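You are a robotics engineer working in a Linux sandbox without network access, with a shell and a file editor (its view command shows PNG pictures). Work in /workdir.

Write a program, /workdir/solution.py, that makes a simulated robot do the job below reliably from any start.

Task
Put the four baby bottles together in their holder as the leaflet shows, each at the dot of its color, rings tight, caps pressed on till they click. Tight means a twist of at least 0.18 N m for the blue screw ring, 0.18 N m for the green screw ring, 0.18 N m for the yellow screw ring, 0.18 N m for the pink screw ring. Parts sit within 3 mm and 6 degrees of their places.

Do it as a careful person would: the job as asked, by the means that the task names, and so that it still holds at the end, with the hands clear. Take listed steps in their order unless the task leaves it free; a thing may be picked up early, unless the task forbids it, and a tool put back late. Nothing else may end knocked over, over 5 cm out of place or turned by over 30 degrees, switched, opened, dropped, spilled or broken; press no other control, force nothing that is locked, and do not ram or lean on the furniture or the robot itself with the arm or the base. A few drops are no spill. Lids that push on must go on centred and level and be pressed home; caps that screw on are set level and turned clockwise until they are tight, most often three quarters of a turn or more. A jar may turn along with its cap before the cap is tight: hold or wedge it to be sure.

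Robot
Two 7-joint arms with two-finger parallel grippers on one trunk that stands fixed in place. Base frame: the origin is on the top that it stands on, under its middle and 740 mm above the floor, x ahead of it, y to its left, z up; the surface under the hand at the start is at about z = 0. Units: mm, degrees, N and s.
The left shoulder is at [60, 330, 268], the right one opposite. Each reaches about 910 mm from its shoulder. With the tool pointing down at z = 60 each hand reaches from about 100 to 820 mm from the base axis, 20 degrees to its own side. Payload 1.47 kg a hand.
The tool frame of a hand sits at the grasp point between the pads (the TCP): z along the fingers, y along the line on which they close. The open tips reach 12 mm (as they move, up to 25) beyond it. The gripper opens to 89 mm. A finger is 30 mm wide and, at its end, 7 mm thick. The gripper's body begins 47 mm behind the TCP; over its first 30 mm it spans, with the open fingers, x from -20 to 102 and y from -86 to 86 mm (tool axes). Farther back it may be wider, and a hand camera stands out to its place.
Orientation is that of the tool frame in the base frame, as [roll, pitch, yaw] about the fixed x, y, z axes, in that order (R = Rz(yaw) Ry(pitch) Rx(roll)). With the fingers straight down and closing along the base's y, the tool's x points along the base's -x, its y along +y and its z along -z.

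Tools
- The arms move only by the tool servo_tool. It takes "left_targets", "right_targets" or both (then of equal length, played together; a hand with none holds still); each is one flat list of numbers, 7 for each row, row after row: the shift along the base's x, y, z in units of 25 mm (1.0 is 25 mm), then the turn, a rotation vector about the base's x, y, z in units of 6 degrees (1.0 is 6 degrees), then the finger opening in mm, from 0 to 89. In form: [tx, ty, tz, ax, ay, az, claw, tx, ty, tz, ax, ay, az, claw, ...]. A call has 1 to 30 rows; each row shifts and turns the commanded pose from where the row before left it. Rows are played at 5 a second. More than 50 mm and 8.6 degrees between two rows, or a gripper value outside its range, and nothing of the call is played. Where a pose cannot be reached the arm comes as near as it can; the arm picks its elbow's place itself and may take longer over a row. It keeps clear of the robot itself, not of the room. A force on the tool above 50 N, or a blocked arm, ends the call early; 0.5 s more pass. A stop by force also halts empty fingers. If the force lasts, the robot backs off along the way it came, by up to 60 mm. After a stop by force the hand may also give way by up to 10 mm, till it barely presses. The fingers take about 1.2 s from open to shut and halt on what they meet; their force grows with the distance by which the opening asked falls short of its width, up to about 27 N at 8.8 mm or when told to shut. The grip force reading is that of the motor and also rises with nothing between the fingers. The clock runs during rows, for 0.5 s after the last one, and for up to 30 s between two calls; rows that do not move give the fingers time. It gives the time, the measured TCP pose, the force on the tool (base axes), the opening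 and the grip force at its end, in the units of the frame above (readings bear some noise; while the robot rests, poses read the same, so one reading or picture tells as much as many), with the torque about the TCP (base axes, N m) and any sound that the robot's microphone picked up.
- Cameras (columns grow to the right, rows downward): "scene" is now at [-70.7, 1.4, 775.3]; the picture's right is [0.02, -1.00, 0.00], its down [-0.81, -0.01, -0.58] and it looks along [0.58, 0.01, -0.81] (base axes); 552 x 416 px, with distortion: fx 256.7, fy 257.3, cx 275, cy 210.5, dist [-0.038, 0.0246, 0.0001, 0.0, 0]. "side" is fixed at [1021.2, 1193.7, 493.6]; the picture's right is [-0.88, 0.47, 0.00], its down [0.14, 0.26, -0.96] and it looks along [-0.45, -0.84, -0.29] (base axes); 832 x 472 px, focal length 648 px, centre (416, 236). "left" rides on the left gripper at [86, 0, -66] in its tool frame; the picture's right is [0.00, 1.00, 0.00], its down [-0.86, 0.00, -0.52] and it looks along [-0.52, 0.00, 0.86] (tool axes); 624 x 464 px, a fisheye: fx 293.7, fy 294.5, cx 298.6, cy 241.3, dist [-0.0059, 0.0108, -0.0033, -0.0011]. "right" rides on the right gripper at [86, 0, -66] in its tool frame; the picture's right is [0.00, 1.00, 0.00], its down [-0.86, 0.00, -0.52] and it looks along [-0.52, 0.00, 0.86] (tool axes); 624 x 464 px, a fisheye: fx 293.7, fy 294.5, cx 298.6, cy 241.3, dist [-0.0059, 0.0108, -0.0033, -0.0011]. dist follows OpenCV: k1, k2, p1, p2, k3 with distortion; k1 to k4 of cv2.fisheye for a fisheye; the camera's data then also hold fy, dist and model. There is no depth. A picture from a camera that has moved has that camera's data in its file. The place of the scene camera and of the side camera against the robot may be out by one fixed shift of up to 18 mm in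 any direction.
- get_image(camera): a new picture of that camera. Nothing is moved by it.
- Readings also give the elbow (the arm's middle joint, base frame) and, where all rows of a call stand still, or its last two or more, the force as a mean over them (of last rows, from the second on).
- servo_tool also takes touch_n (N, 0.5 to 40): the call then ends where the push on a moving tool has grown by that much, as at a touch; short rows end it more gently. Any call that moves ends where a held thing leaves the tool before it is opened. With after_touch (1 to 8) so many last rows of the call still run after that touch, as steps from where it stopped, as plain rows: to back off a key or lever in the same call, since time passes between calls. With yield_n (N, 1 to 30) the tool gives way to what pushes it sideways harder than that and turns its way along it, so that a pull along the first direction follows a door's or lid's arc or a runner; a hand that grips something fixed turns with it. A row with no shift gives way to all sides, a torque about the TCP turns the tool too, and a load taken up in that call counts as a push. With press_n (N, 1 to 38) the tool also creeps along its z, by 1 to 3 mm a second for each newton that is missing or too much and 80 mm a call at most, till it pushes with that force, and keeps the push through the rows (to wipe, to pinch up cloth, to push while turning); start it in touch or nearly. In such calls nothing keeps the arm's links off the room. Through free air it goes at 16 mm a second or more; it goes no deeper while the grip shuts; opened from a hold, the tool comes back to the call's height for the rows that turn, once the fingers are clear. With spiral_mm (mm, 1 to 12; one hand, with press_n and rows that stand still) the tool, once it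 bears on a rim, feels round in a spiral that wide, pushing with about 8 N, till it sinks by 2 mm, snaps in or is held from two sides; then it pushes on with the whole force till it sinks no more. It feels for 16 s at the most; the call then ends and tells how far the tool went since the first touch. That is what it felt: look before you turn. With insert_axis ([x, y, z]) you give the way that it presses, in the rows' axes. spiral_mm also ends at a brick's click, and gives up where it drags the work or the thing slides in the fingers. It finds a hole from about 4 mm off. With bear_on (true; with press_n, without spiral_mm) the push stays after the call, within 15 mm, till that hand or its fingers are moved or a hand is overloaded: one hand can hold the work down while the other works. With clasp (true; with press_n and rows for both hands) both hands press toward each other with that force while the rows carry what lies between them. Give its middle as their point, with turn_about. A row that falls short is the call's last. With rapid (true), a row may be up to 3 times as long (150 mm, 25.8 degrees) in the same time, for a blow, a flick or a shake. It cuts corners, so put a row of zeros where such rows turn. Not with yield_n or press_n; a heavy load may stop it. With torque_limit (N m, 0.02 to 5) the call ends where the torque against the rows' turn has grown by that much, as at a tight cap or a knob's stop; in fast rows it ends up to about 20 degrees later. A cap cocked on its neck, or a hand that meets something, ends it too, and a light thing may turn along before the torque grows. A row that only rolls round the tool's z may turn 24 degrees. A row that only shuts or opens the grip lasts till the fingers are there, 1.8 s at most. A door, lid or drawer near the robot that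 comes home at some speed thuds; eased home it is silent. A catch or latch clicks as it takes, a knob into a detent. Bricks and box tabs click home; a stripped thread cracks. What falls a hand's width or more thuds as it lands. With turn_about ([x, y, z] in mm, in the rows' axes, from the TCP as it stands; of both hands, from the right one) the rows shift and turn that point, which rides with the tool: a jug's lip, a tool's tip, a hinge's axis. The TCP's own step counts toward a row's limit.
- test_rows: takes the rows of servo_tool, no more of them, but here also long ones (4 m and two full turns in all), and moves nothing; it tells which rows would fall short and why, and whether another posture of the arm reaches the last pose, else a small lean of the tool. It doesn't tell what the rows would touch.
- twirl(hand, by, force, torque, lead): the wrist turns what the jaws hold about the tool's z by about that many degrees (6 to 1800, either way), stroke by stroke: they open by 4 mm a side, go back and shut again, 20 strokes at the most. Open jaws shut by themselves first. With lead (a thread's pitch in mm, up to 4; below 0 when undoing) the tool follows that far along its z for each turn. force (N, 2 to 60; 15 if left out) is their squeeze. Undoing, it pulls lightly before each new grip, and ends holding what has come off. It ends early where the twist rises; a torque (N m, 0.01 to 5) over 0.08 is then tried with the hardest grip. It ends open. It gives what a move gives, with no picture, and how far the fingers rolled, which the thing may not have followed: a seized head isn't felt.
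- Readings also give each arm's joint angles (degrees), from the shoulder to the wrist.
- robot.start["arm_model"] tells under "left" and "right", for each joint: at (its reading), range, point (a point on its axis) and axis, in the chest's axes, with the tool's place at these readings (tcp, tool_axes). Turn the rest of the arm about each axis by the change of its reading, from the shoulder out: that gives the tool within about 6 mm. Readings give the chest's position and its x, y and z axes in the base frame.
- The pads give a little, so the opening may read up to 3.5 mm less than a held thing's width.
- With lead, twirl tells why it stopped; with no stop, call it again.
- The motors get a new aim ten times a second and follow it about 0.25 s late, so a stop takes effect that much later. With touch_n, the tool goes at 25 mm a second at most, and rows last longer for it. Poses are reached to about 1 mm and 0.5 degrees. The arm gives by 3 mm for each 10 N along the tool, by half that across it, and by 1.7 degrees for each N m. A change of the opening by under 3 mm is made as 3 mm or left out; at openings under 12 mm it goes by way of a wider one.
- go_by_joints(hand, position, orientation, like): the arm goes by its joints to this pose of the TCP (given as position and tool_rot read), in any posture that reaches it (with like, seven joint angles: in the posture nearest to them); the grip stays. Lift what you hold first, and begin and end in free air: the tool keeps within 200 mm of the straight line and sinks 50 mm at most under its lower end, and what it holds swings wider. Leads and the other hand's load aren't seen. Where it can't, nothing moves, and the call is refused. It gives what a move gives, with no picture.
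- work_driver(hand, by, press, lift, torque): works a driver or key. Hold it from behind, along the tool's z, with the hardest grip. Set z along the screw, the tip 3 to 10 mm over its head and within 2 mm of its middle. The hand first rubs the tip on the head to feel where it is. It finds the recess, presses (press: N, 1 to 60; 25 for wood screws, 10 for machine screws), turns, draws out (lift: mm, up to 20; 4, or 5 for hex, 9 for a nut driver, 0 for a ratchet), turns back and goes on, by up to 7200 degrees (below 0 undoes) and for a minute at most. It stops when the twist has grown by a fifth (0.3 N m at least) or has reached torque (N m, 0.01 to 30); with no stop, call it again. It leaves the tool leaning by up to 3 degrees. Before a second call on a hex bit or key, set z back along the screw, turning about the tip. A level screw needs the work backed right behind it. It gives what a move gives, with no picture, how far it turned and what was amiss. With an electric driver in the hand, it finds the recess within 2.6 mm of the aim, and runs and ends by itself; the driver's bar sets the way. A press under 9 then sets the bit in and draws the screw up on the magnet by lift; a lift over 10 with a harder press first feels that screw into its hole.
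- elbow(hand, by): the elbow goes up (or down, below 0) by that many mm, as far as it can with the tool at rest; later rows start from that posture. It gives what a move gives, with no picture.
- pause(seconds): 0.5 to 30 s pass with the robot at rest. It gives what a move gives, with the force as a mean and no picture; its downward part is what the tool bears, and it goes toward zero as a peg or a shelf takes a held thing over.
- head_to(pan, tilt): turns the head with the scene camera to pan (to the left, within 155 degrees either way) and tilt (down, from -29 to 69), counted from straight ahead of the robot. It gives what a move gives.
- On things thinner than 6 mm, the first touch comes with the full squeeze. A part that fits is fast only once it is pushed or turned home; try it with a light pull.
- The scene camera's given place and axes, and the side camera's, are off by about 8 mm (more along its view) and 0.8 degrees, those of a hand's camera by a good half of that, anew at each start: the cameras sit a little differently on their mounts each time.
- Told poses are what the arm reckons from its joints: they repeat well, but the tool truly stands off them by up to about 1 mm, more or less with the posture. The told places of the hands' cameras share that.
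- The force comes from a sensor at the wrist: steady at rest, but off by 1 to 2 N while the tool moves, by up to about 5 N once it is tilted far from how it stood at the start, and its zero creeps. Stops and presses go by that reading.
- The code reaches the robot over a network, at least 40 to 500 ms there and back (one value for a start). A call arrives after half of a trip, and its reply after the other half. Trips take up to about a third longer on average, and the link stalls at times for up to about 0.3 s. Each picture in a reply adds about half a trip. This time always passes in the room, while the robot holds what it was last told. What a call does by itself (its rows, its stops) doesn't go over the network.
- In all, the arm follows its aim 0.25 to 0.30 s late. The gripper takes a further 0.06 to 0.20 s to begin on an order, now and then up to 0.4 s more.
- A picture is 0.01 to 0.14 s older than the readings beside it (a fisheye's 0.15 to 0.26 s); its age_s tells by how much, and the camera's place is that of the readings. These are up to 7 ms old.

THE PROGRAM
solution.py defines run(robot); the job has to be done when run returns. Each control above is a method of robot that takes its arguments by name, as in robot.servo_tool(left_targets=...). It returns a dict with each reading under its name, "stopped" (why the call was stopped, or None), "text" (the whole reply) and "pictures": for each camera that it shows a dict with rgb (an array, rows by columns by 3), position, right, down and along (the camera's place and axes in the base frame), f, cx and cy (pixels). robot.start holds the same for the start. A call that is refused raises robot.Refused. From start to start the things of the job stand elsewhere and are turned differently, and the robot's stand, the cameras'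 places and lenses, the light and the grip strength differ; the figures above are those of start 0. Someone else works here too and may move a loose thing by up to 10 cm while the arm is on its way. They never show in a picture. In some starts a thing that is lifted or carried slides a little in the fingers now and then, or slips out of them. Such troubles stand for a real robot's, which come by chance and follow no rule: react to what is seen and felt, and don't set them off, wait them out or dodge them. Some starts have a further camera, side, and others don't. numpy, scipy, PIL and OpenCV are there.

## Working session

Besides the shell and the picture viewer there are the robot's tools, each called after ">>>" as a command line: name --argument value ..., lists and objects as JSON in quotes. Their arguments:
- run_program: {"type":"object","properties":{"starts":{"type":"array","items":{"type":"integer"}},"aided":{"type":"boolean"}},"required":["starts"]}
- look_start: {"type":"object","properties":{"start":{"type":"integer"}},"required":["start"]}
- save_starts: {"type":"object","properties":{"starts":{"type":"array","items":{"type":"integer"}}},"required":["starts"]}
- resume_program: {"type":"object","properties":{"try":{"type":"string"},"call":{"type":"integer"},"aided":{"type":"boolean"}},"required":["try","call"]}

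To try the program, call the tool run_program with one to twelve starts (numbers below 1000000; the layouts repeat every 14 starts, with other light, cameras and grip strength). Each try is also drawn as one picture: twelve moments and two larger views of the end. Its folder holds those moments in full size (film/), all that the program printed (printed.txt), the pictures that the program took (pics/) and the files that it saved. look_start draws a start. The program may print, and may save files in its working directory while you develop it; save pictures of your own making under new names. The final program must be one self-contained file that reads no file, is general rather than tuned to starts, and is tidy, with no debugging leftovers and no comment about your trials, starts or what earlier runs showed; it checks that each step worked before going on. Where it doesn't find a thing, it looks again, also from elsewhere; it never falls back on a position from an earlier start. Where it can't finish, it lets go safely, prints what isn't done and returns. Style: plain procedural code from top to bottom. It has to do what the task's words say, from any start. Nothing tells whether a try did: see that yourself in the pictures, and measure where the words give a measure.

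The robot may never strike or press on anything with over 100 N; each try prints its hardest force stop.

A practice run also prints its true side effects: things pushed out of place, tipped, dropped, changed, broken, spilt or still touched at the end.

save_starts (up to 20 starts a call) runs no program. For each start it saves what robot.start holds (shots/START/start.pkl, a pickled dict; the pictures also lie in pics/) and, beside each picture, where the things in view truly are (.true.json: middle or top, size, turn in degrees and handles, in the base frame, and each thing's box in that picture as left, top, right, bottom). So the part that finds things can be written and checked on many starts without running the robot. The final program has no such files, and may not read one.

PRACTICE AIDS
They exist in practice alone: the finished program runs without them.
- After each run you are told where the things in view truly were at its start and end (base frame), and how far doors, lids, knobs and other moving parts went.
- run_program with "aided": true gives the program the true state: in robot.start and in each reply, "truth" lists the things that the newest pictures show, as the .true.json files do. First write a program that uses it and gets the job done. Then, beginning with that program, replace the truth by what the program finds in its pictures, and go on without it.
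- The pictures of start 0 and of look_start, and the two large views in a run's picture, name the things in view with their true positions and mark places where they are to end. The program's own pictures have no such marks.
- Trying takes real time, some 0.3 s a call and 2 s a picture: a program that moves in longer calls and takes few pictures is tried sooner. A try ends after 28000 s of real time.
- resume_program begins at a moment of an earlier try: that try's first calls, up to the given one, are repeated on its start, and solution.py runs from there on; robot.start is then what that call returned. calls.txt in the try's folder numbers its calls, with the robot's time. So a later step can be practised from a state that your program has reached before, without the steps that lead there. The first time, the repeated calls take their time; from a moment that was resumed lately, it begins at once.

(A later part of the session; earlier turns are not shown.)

View /workdir/v/m_side_0.png

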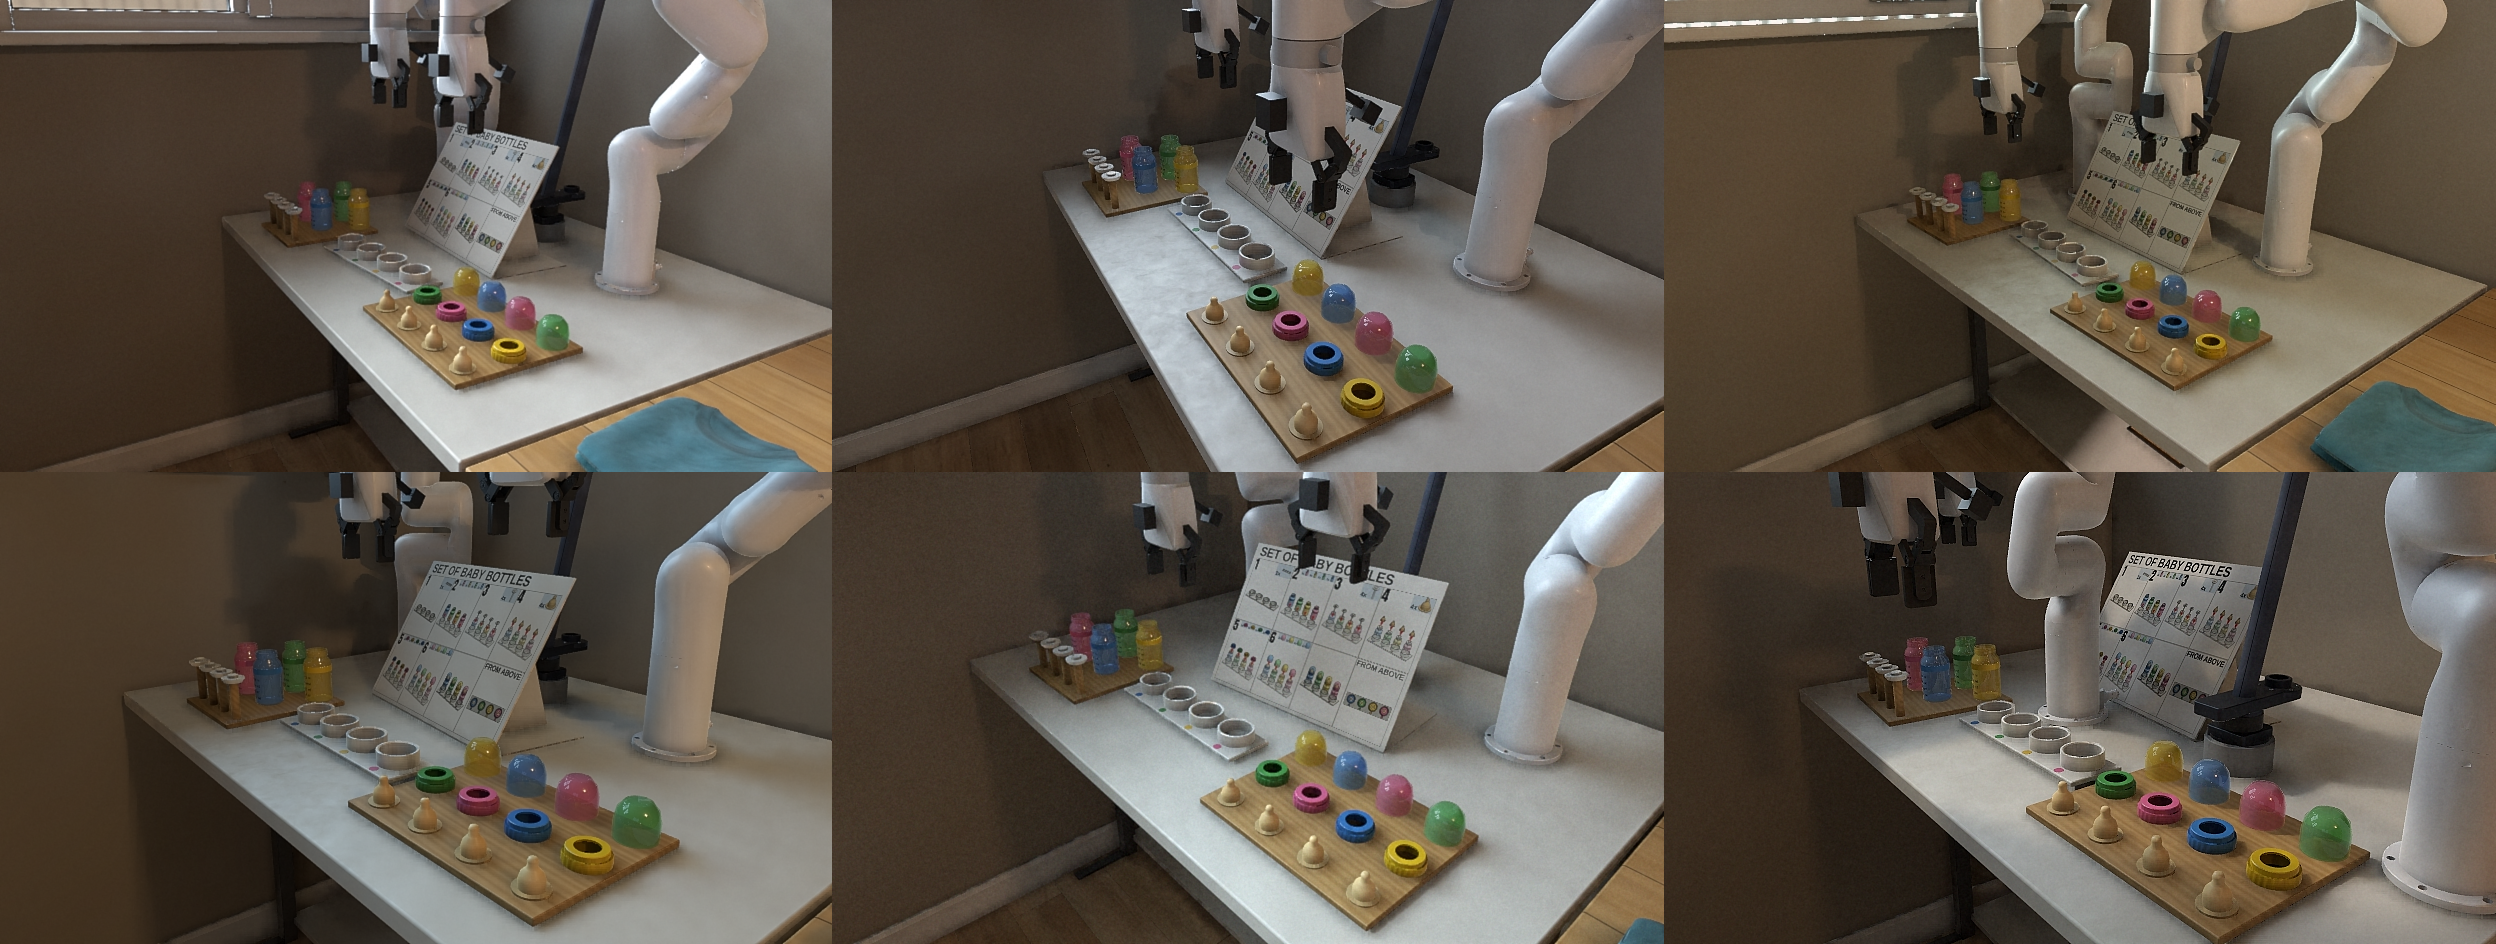

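>>> save_starts --starts '[14,15,18,19,33,47,61,21,26,100,1001,20005]'

```text
shots/14: start.pkl, pics/000_scene.true.json, pics/000_right.true.json, pics/000_left.true.json, pics/000_side.true.json
shots/15: start.pkl, pics/000_scene.true.json, pics/000_right.true.json, pics/000_left.true.json, pics/000_side.true.json
shots/18: start.pkl, pics/000_scene.true.json, pics/000_right.true.json, pics/000_left.true.json, pics/000_side.true.json
shots/19: start.pkl, pics/000_scene.true.json, pics/000_right.true.json, pics/000_left.true.json, pics/000_side.true.json
shots/33: start.pkl, pics/000_scene.true.json, pics/000_right.true.json, pics/000_left.true.json, pics/000_side.true.json
shots/47: start.pkl, pics/000_scene.true.json, pics/000_right.true.json, pics/000_left.true.json, pics/000_side.true.json
shots/61: start.pkl, pics/000_scene.true.json, pics/000_right.true.json, pics/000_left.true.json, pics/000_side.true.json
shots/21: start.pkl, pics/000_scene.true.json, pics/000_right.true.json, pics/000_left.true.json, pics/000_side.true.json
shots/26: start.pkl, pics/000_scene.true.json, pics/000_right.true.json, pics/000_left.true.json, pics/000_side.true.json
shots/100: start.pkl, pics/000_scene.true.json, pics/000_right.true.json, pics/000_left.true.json, pics/000_side.true.json
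shots/1001: start.pkl, pics/000_scene.true.json, pics/000_right.true.json, pics/000_left.true.json, pics/000_side.true.json
shots/20005: start.pkl, pics/000_scene.true.json, pics/000_right.true.json, pics/000_left.true.json, pics/000_side.true.json
```

```bash
cd /workdir; cat > lib_dev.py <<'EOF'
import numpy as np, cv2, pickle
from scipy.spatial.transform import Rotation as Rot
def rotm(rpy): return Rot.from_euler('xyz', rpy, degrees=True).as_matrix()
def tool_R(yaw=180, pitch=0):
    # yaw: direction of tool x in base; pitch: lean about the tool's y
    return Rot.from_euler('z', yaw, degrees=True).as_matrix() @ np.diag([1,-1,-1.]) @ Rot.from_euler('y', pitch, degrees=True).as_matrix()
class D:
    def __init__(s, robot):
        s.r=robot; s.last=robot.start; s.n=0
        s.P={h:np.array(s.last[h+'_position'],float) for h in ('left','right')}
        s.R={h:rotm(s.last[h+'_tool_rot']) for h in ('left','right')}
        s.g={h:min(89.,s.last[h+'_finger_gap']) for h in ('left','right')}
    def rows(s,h,p=None,R=None,g=None,step=35,astep=8,n=None):
        p=s.P[h] if p is None else np.array(p,float); R=s.R[h] if R is None else R
        g=s.g[h] if g is None else g
        d=p-s.P[h]; rv=np.degrees(Rot.from_matrix(R@s.R[h].T).as_rotvec())
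        n=n or max(1,int(np.ceil(max(np.linalg.norm(d)/step,np.linalg.norm(rv)/astep))))
        return [list(d/n/25)+list(rv/n/6)+[g] for i in range(n)],p,R,g
    def go(s,h,p=None,R=None,g=None,step=35,astep=8,n=None,hold=0,**kw):
        rows,p,R,g=s.rows(h,p,R,g,step,astep,n)
        rows+= [[0]*6+[g]]*hold
        for i in range(0,len(rows),30):
            s.last=s.r.servo_tool(**{h+'_targets':[float(x) for r in rows[i:i+30] for x in r]},**kw)
            if s.last['stopped']: break
        s.g[h]=g
        if s.last['stopped'] or 'press_n' in kw:
            s.sync(h)
        else: s.P[h]=p; s.R[h]=R
        return s.last
    def sync(s,h):
        s.P[h]=np.array(s.last[h+'_position'],float); s.R[h]=rotm(s.last[h+'_tool_rot'])
    def show(s,h,tag=''):
        l=s.last
        print(tag,'t',l['time_s'],l[h+'_position'],l[h+'_tool_rot'],'F',l[h+'_ft_force'],'M',l[h+'_moment'],'gap',l[h+'_finger_gap'],l[h+'_grasp_force'],'J',l[h+'_joint angles'],'stop',l['stopped'])
    def pic(s,cam,tag):
        r=s.r.get_image(camera=cam)
        pickle.dump(r,open(f'{tag}.pkl','wb'))
        return r
EOF
cat > mk.sh <<'EOF'
#!/bin/bash
cat /workdir/lib_dev.py $1 > /workdir/solution.py
EOF
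chmod +x mk.sh
cat > e1.py <<'EOF'
def run(robot):
    d=D(robot)
    print(robot.start.get('truth'))
    r=d.go('right',[450,-330,330]); print(r['text']); print(r.keys(), r.get('pictures',{}).keys())
    d.pic('right','bottles_hi')
    # leaflet: camera looks toward -x. tool x toward +x, lean
    r=d.go('left',[450,100,330],tool_R(90)); d.show('left')
    r=d.go('left',[450,0,300],tool_R(0)); d.show('left')
    d.pic('left','holder_hi')
    r=d.go('left',[380,0,230],tool_R(0,-25)); d.show('left')
    r=d.pic('left','leaf1'); print(r['text'])
    r=d.go('left',[340,-70,200],tool_R(0,-30)); d.show('left')
    d.pic('left','leaf2')
    r=d.go('left',[340,70,200],tool_R(0,-30)); d.show('left')
    d.pic('left','leaf3')
    r=d.go('left',[450,0,150],tool_R(0)); d.show('left')
    d.pic('left','holder_lo')
EOF
./mk.sh e1.py; python3 -c "
from lib_dev import *
print(tool_R(180)); print(tool_R(0,-25)@np.array([-.52,0,.86]), tool_R(0,-25)@np.array([86,0,-66]))"
```

```text
[[-1.0000000e+00  1.2246468e-16  0.0000000e+00]
 [ 1.2246468e-16  1.0000000e+00  0.0000000e+00]
 [ 0.0000000e+00  0.0000000e+00 -1.0000000e+00]]
[-0.83473175  0.         -0.5596632 ] [105.83527496   0.          23.47114343]
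```

>>> run_program --starts '[0]' --aided true

```text
start 0: the program ran to its end; ended at 19 s after 13 calls; force stops 0; side effects: none; picture: runs/004_start0/film.png
truly, at the start (base frame, mm): bottle holder middle [452.0, -4.0, 16.0], turned 97.0 degrees; blue baby bottle middle [469.0, -304.0, 60.0], turned 91.0 degrees; vent tube middle [562.0, -411.0, 52.0], turned 91.0 degrees; rubber nipple middle [546.0, 226.0, 28.0], turned 90.0 degrees; green baby bottle middle [385.0, -354.0, 60.0], turned 91.0 degrees; vent tube middle [561.0, -355.0, 52.0], turned 91.0 degrees; rubber nipple middle [546.0, 310.0, 28.0], turned 90.0 degrees; yellow baby bottle middle [384.0, -262.0, 60.0], turned 91.0 degrees; vent tube middle [561.0, -299.0, 52.0], turned 91.0 degrees; rubber nipple middle [546.0, 394.0, 28.0], turned 90.0 degrees; pink baby bottle middle [470.0, -396.0, 60.0], turned 91.0 degrees; vent tube middle [560.0, -243.0, 52.0], turned 91.0 degrees; rubber nipple middle [546.0, 478.0, 28.0], turned 90.0 degrees; blue screw ring middle [462.0, 394.0, 19.0], turned 90.0 degrees; blue bottle cap middle [376.0, 310.0, 33.0], turned 90.0 degrees; green screw ring middle [462.0, 226.0, 19.0], turned 90.0 degrees
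truly, at the end (base frame, mm): bottle holder middle [452.0, -4.0, 16.0], turned 97.0 degrees; blue baby bottle middle [469.0, -304.0, 60.0], turned 91.0 degrees; vent tube middle [562.0, -411.0, 52.0], turned 91.0 degrees; rubber nipple middle [546.0, 226.0, 28.0], turned 90.0 degrees; green baby bottle middle [385.0, -354.0, 60.0], turned 91.0 degrees; vent tube middle [561.0, -355.0, 52.0], turned 91.0 degrees; rubber nipple middle [546.0, 310.0, 28.0], turned 90.0 degrees; yellow baby bottle middle [384.0, -262.0, 60.0], turned 91.0 degrees; vent tube middle [561.0, -299.0, 52.0], turned 91.0 degrees; rubber nipple middle [546.0, 394.0, 28.0], turned 90.0 degrees; pink baby bottle middle [470.0, -396.0, 60.0], turned 91.0 degrees; vent tube middle [560.0, -243.0, 52.0], turned 91.0 degrees; rubber nipple middle [546.0, 478.0, 28.0], turned 90.0 degrees; blue screw ring middle [462.0, 394.0, 19.0], turned 90.0 degrees; blue bottle cap middle [376.0, 310.0, 33.0], turned 90.0 degrees; green screw ring middle [462.0, 226.0, 19.0], turned 90.0 degrees
ntre': [376.0, 310.0, 33.0], 'size': [53.0, 53.0, 46.0], 'yaw': 90.0, 'tilt': 0, 'foot_top_z': [10.0, 56.0]}, {'name': 'green screw ring', 'centre': [462.0, 226.0, 19.0], 'size': [52.0, 52.0, 18.0], 'yaw': 90.0, 'tilt': 0, 'foot_top_z': [10.0, 29.0]}]
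time_s: 2.4
left_position: [401.5, 230.8, 334.1]
left_tool_rot: [-179.9, 0.2, 180.0]
left_ft_force: [0.1, -0.1, 0.0]
left_moment: [0.01, 0.01, 0.0]
left_finger_gap: 88.7
left_grasp_force: 0.1
left_joint angles: [83.1, -41.3, -46.4, 121.1, -28.6, 90.0, -135.2]
left_elbow: [77.9, 500.1, 512.0]
right_position: [449.8, -330.6, 330.6]
right_tool_rot: [179.9, -0.1, 180.0]
right_ft_force: [0.3, -0.1, 0.1]
right_moment: [0.01, 0.05, 0.0]
right_finger_gap: 88.7
right_grasp_force: 0.0
right_joint angles: [34.3, -20.1, -28.6, 117.5, -9.5, 80.5, -171.3]
right_elbow: [27.0, -383.3, 559.0]
right joints allow a turn about the tool's z of: [360.0, -60.0]
chest position: [0.1, -0.2, 268.0]
chest axes: [[1.0, 0.0, 0.0], [0.0, 1.0, 0.0], [0.0, 0.0, 1.0]]
head pan, tilt: [0.9, 54.4]
dict_keys(['stopped', 'text', 'time_s', 'left_position', 'left_tool_rot', 'left_ft_force', 'left_moment', 'left_finger_gap', 'left_grasp_force', 'left_joint angles', 'left_elbow', 'right_position', 'right_tool_rot', 'right_ft_force', 'right_moment', 'right_finger_gap', 'right_grasp_force', 'right_joint angles', 'right_elbow', "right joints allow a turn about the tool's z of", 'chest position', 'chest axes', 'head pan, tilt', 'truth', 'pictures']) dict_keys([])
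 t 7.0 [445.2, 110.9, 329.9] [-179.7, -0.1, 97.4] F [0.0, 0.1, 0.0] M [-0.01, 0.01, 0.0] gap 88.7 0.1 J [171.0, -96.7, -30.1, 98.8, -87.7, 150.2, -175.2] stop None
 t 9.0 [445.2, 110.9, 329.7] [-179.7, -0.1, 97.4] F [-0.1, 0.2, -0.4] M [-0.02, 0.0, 0.0] gap 88.7 0.0 J [170.9, -96.7, -30.2, 98.8, -87.6, 150.2, -175.2] stop None
 t 11.2 [374.4, 110.9, 260.5] [-154.9, -3.1, 96.3] F [-0.7, 0.2, 0.2] M [-0.03, -0.09, 0.02] gap 88.7 0.2 J [160.9, -104.1, -43.8, 101.6, -60.3, 138.8, -161.5] stop None
taken
 t 13.3 [335.1, 40.9, 229.6] [-150.0, -3.7, 96.2] F [-0.1, 0.7, -0.1] M [-0.09, 0.0, 0.05] gap 88.7 0.1 J [160.8, -99.8, -57.1, 103.9, -56.0, 123.4, -161.0] stop None
 t 15.6 [335.1, 181.1, 229.6] [-150.0, -3.6, 96.3] F [-0.4, 0.1, 0.2] M [-0.01, -0.08, 0.0] gap 88.7 0.1 J [141.6, -106.9, -52.3, 115.7, -49.7, 133.3, -163.4] stop None
 t 17.9 [425.3, 122.5, 189.1] [-174.6, -0.9, 97.1] F [0.1, 0.1, 0.1] M [-0.01, 0.02, 0.01] gap 88.7 0.1 J [157.1, -115.5, -44.0, 117.8, -88.4, 141.6, -175.6] stop None
```

```bash
cd /workdir; python3 -c "
import json,pickle
for s in [0,14,1,15,4,18,5,19,33,47,61,7,21,12,26,100,1001,20005]:
    th={}
    for cam in ['scene','side','left','right']:
        try:
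          for t in json.load(open(f'shots/{s}/pics/000_{cam}.true.json'))['things']:
            th[t['name']]=t
        except Exception as e: print('no',cam)
    d=pickle.load(open(f'shots/{s}/start.pkl','rb'))
    print(s,s%14,d['left_position'],d['right_position'],[(th[n]['centre'],th[n]['yaw']) for n in ['bottle holder','blue baby bottle','blue screw ring'] if n in th], d['pictures']['left']['f'],d['pictures']['left']['cx'],d['pictures']['left']['rgb'].shape)
"
```

```text
0 0 [401.5, 230.9, 334.1] [382.0, -84.5, 346.2] [([452.0, -4.0, 16.0], 97.0), ([469.0, -304.0, 60.0], 91.0), ([462.0, 394.0, 19.0], 90.0)] 293.7 298.6 (464, 624, 3)
14 0 [388.3, 251.7, 287.4] [455.2, -84.7, 244.1] [([452.0, -4.0, 16.0], 97.0), ([469.0, -305.0, 60.0], 91.0), ([462.0, 394.0, 19.0], 90.0)] 293.7 298.6 (464, 624, 3)
1 1 [471.7, 339.4, 251.3] [380.7, -92.1, 298.5] [([417.0, -18.0, 16.0], 91.0), ([471.0, -303.0, 60.0], 90.0), ([462.0, 394.0, 19.0], 90.0)] 293.7 298.6 (464, 624, 3)
15 1 [351.7, 300.9, 333.4] [378.8, -98.0, 323.0] [([417.0, -18.0, 16.0], 91.0), ([471.0, -303.0, 60.0], 90.0), ([462.0, 394.0, 19.0], 90.0)] 293.7 298.6 (464, 624, 3)
4 4 [366.9, 137.1, 330.9] [429.2, -173.6, 266.5] [([434.0, -130.0, 16.0], 89.0), ([460.0, -400.0, 60.0], 91.0), ([462.0, 294.0, 19.0], 90.0)] 293.7 298.6 (464, 624, 3)
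18 4 [426.2, 179.0, 273.3] [358.4, -157.8, 335.2] [([434.0, -130.0, 16.0], 89.0), ([460.0, -400.0, 60.0], 91.0), ([462.0, 294.0, 19.0], 90.0)] 293.7 298.6 (464, 624, 3)
5 5 [456.0, -78.5, 288.3] [68.0, -730.6, 293.9] [([198.0, -252.0, 16.0], 90.0), ([223.0, -549.0, 60.0], 86.0), ([212.0, 144.0, 19.0], 90.0)] 293.7 298.6 (464, 624, 3)
19 5 [385.5, -64.6, 290.0] [68.3, -730.6, 262.2] [([198.0, -252.0, 16.0], 90.0), ([223.0, -549.0, 60.0], 86.0), ([212.0, 144.0, 19.0], 90.0)] 293.7 298.6 (464, 624, 3)
33 5 [386.9, -60.1, 314.6] [68.4, -730.3, 246.3] [([198.0, -252.0, 16.0], 90.0), ([223.0, -549.0, 60.0], 86.0), ([212.0, 144.0, 19.0], 90.0)] 293.7 298.6 (464, 624, 3)
47 5 [389.5, -40.7, 336.5] [68.0, -730.4, 347.6] [([198.0, -252.0, 16.0], 90.0), ([223.0, -549.0, 60.0], 86.0), ([212.0, 144.0, 19.0], 90.0)] 293.7 298.6 (464, 624, 3)
61 5 [385.3, -71.4, 318.1] [330.7, -460.6, 350.0] [([198.0, -252.0, 16.0], 90.0), ([223.0, -549.0, 60.0], 86.0), ([212.0, 144.0, 19.0], 90.0)] 293.7 298.6 (464, 624, 3)
7 7 [391.2, 247.2, 307.4] [665.5, -329.9, 216.7] [([411.0, -1.0, 16.0], 96.0), ([456.0, -306.0, 60.0], 90.0), ([462.0, 394.0, 19.0], 90.0)] 293.7 298.6 (464, 624, 3)
21 7 [357.0, 294.9, 349.8] [665.5, -329.3, 216.1] [([411.0, -1.0, 16.0], 96.0), ([456.0, -306.0, 60.0], 90.0), ([462.0, 394.0, 19.0], 90.0)] 293.7 298.6 (464, 624, 3)
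12 12 [390.8, 247.4, 318.8] [447.6, -117.2, 279.1] [([367.0, -18.0, 16.0], 98.0), ([447.0, -297.0, 60.0], 92.0), ([462.0, 394.0, 19.0], 90.0)] 293.7 298.6 (464, 624, 3)
26 12 [361.6, 287.9, 349.6] [460.0, -52.0, 348.5] [([367.0, -18.0, 16.0], 98.0), ([447.0, -297.0, 60.0], 92.0), ([462.0, 394.0, 19.0], 90.0)] 293.7 298.6 (464, 624, 3)
100 2 [351.0, 302.1, 350.0] [451.5, -103.0, 272.5] [([404.0, -15.0, 16.0], 83.0), ([457.0, -307.0, 60.0], 91.0), ([462.0, 394.0, 19.0], 90.0)] 293.7 298.6 (464, 624, 3)
1001 7 [426.0, 321.7, 245.2] [433.6, -330.5, 244.4] [([411.0, -1.0, 16.0], 96.0), ([456.0, -306.0, 60.0], 90.0), ([462.0, 394.0, 19.0], 90.0)] 293.7 298.6 (464, 624, 3)
20005 13 [400.0, 233.0, 303.6] [387.0, -65.4, 297.7] [([403.0, -16.0, 16.0], 78.0), ([450.0, -308.0, 60.0], 92.0), ([462.0, 394.0, 19.0], 90.0)] 293.7 298.6 (464, 624, 3)
```

```bash
cd /workdir; cat runs/004_start0/calls.txt | cut -c1-200; ls runs/004_start0 runs/004_start0/*/; cat > e1.py <<'EOF'
def run(robot):
    d=D(robot)
    r=d.go('right',[450,-330,330])
    r=d.go('left',[450,100,330],tool_R(270)); d.show('left')
    r=d.go('left',[450,0,300],tool_R(0)); d.show('left')
    d.pic('left','holder_hi')
    r=d.go('left',[330,0,230],tool_R(0,-25)); d.show('left')
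    r=d.pic('left','leaf1'); print(r['text'])
    r=d.go('left',[290,-80,190],tool_R(0,-30)); d.show('left')
    d.pic('left','leaf2')
    r=d.go('left',[290,80,190],tool_R(0,-30)); d.show('left')
    d.pic('left','leaf3')
    r=d.go('left',[450,0,120],tool_R(0)); d.show('left')
    d.pic('left','holder_lo')
    r=d.go('left',[480,270,130],tool_R(0)); d.show('left')
    d.pic('left','rings_lo')
    r=d.go('left',[550,270,70],tool_R(0)); d.show('left')
    d.pic('left','nip_lo')
    r=d.go('right',[480,-330,200],tool_R(180)); d.show('right')
    d.pic('right','bot_lo')
    r=d.go('right',[520,-330,200],tool_R(90)); d.show('right')
    r=d.go('right',[560,-330,150],tool_R(0)); d.show('right')
    d.pic('right','tube_lo')
EOF
./mk.sh e1.py
```

```text
1 2.4 s servo_tool
2 2.7 s get_image
3 7.0 s servo_tool
4 9.0 s servo_tool
5 9.3 s get_image
6 11.2 s servo_tool
7 11.5 s get_image
8 13.3 s servo_tool
9 13.7 s get_image
10 15.6 s servo_tool
11 15.9 s get_image
12 17.9 s servo_tool
13 18.3 s get_image
runs/004_start0:
bottles_hi.pkl
calls.txt
film
film.png
holder_hi.pkl
holder_lo.pkl
leaf1.pkl
leaf2.pkl
leaf3.pkl
pics
printed.txt
solution.py

runs/004_start0/film/:
00_0s.png
01_0s.png
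02_7s.png
03_7s.png
04_7s.png
05_7s.png
06_13s.png
07_13s.png
08_13s.png
09_13s.png
10_19s.png
11_19s.png

runs/004_start0/pics/:
000_left.json
000_left.png
000_right.json
000_right.png
000_scene.json
000_scene.png
000_side.json
000_side.png
002_right.json
002_right.png
006_left.json
006_left.png
008_left.json
008_left.png
011_left.json
011_left.png
013_left.json
013_left.png
015_left.json
015_left.png
```

>>> run_program --starts '[3]'

```text
start 3: the program ran to its end; ended at 29 s after 21 calls; force stops 0; side effects: none; picture: runs/005_start3/film.png
truly, at the start (base frame, mm): bottle holder middle [456.0, -1.0, 16.0], turned 89.0 degrees; blue baby bottle middle [463.0, -282.0, 60.0], turned 89.0 degrees; vent tube middle [554.0, -391.0, 52.0], turned 89.0 degrees; rubber nipple middle [546.0, 226.0, 28.0], turned 90.0 degrees; green baby bottle middle [378.0, -329.0, 60.0], turned 89.0 degrees; vent tube middle [554.0, -335.0, 52.0], turned 89.0 degrees; rubber nipple middle [546.0, 310.0, 28.0], turned 90.0 degrees; yellow baby bottle middle [379.0, -237.0, 60.0], turned 89.0 degrees; vent tube middle [555.0, -279.0, 52.0], turned 89.0 degrees; rubber nipple middle [546.0, 394.0, 28.0], turned 90.0 degrees; pink baby bottle middle [462.0, -374.0, 60.0], turned 89.0 degrees; vent tube middle [555.0, -223.0, 52.0], turned 89.0 degrees; rubber nipple middle [546.0, 478.0, 28.0], turned 90.0 degrees; blue screw ring middle [462.0, 394.0, 19.0], turned 90.0 degrees; blue bottle cap middle [376.0, 310.0, 33.0], turned 90.0 degrees; green screw ring middle [462.0, 226.0, 19.0], turned 90.0 degrees
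truly, at the end (base frame, mm): bottle holder middle [456.0, -1.0, 16.0], turned 89.0 degrees; blue baby bottle middle [463.0, -282.0, 60.0], turned 89.0 degrees; vent tube middle [554.0, -391.0, 52.0], turned 89.0 degrees; rubber nipple middle [546.0, 226.0, 28.0], turned 90.0 degrees; green baby bottle middle [378.0, -329.0, 60.0], turned 89.0 degrees; vent tube middle [554.0, -335.0, 52.0], turned 89.0 degrees; rubber nipple middle [546.0, 310.0, 28.0], turned 90.0 degrees; yellow baby bottle middle [379.0, -237.0, 60.0], turned 89.0 degrees; vent tube middle [555.0, -279.0, 52.0], turned 89.0 degrees; rubber nipple middle [546.0, 394.0, 28.0], turned 90.0 degrees; pink baby bottle middle [462.0, -374.0, 60.0], turned 89.0 degrees; vent tube middle [555.0, -223.0, 52.0], turned 89.0 degrees; rubber nipple middle [546.0, 478.0, 28.0], turned 90.0 degrees; blue screw ring middle [462.0, 394.0, 19.0], turned 90.0 degrees; blue bottle cap middle [376.0, 310.0, 33.0], turned 90.0 degrees; green screw ring middle [462.0, 226.0, 19.0], turned 90.0 degrees
 t 5.6 [450.2, 100.3, 329.9] [179.8, -0.1, -89.6] F [0.6, -0.1, 0.0] M [0.0, 0.07, 0.0] gap 88.8 0.1 J [55.9, -5.6, -24.2, 105.8, -2.1, 79.4, -57.4] stop None
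 t 8.7 [449.8, 1.0, 299.1] [-179.8, 0.1, 0.2] F [0.6, 0.2, -0.3] M [-0.04, 0.06, 0.0] gap 88.8 0.0 J [56.8, 6.6, -17.7, 97.7, 2.0, 76.3, 38.9] stop None
 t 10.4 [329.5, 0.6, 229.3] [179.9, 25.0, 0.1] F [0.6, -0.1, -0.3] M [0.03, 0.08, 0.03] gap 88.8 0.0 J [55.4, 6.3, -14.5, 108.9, 17.8, 84.7, 36.1] stop None
taken
 t 11.9 [290.0, -79.9, 189.3] [179.9, 29.9, -0.2] F [0.6, 0.4, 0.2] M [-0.05, 0.04, 0.09] gap 88.8 0.0 J [63.9, 17.3, -16.0, 102.7, 26.6, 83.0, 38.9] stop None
 t 13.9 [289.6, 81.2, 189.1] [-180.0, 29.9, 0.0] F [0.7, 0.3, -0.1] M [-0.03, 0.08, 0.07] gap 88.8 0.0 J [56.7, -3.5, -20.7, 127.3, 16.1, 81.1, 30.2] stop None
 t 16.1 [449.8, 0.3, 119.2] [-180.0, 0.1, -0.1] F [0.0, 0.2, 0.2] M [-0.04, -0.01, 0.0] gap 88.8 0.1 J [60.8, 16.4, -21.7, 116.4, 8.1, 48.7, 34.3] stop None
 t 18.5 [479.7, 271.1, 128.9] [179.8, 0.0, -0.1] F [0.3, 0.1, 0.1] M [-0.03, 0.04, 0.0] gap 88.8 0.2 J [42.1, -0.7, -34.1, 135.3, -0.3, 45.2, 8.1] stop None
 t 20.8 [550.3, 271.3, 69.9] [179.9, -0.1, -0.1] F [0.3, 0.0, -0.3] M [0.0, 0.03, 0.0] gap 88.8 0.1 J [39.0, 21.2, -33.1, 122.1, 17.5, 41.2, -5.7] stop None
 t 22.7 [480.2, -329.7, 199.4] [180.0, -0.1, -180.0] F [-0.4, 0.4, -0.1] M [-0.05, -0.07, 0.01] gap 88.8 0.0 J [34.4, -8.9, -33.2, 129.9, -5.7, 57.8, -175.4] stop None
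 t 26.0 [520.6, -329.7, 199.6] [-179.9, 0.2, 90.1] F [-0.3, -0.2, 0.0] M [0.02, -0.05, 0.0] gap 88.8 0.1 J [28.9, 0.1, -28.7, 121.7, -0.2, 58.3, -89.9] stop None
 t 29.1 [559.7, -330.3, 149.1] [179.8, 0.2, 0.0] F [-0.3, 0.0, 0.0] M [0.0, -0.04, 0.0] gap 88.8 0.1 J [32.9, 13.2, -34.7, 116.9, 9.1, 52.8, -6.6] stop None
```

```bash
cd /workdir; cat > vw.py <<'EOF'
import sys,pickle,cv2,numpy as np
# vw.py out scale cols file[:x0,y0,x1,y1] ...
out,sc,cols=sys.argv[1],float(sys.argv[2]),int(sys.argv[3])
ims=[]
for a in sys.argv[4:]:
    f,*c=a.split(':')
    if f.endswith('.pkl'):
        im=list(pickle.load(open(f,'rb'))['pictures'].values())[0]['rgb'][...,::-1]
    else: im=cv2.imread(f)
    if c:
        x0,y0,x1,y1=map(int,c[0].split(',')); im=im[y0:y1,x0:x1]
    ims.append(cv2.resize(np.ascontiguousarray(im),None,fx=sc,fy=sc,interpolation=cv2.INTER_CUBIC if sc>1 else cv2.INTER_AREA))
H=max(i.shape[0] for i in ims);W=max(i.shape[1] for i in ims)
ims=[np.pad(i,((0,H-i.shape[0]),(0,W-i.shape[1]),(0,0))) for i in ims]
while len(ims)%cols: ims.append(np.zeros_like(ims[0]))
cv2.imwrite('v/'+out+'.png',np.vstack([np.hstack(ims[i:i+cols]) for i in range(0,len(ims),cols)]))
EOF
R=runs/005_start3; python3 vw.py a 1.5 2 $R/leaf2.pkl $R/leaf3.pkl; python3 vw.py b 1.3 2 $R/holder_hi.pkl $R/holder_lo.pkl $R/rings_lo.pkl $R/nip_lo.pkl $R/bot_lo.pkl $R/tube_lo.pkl
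```

```text
(no output)
```

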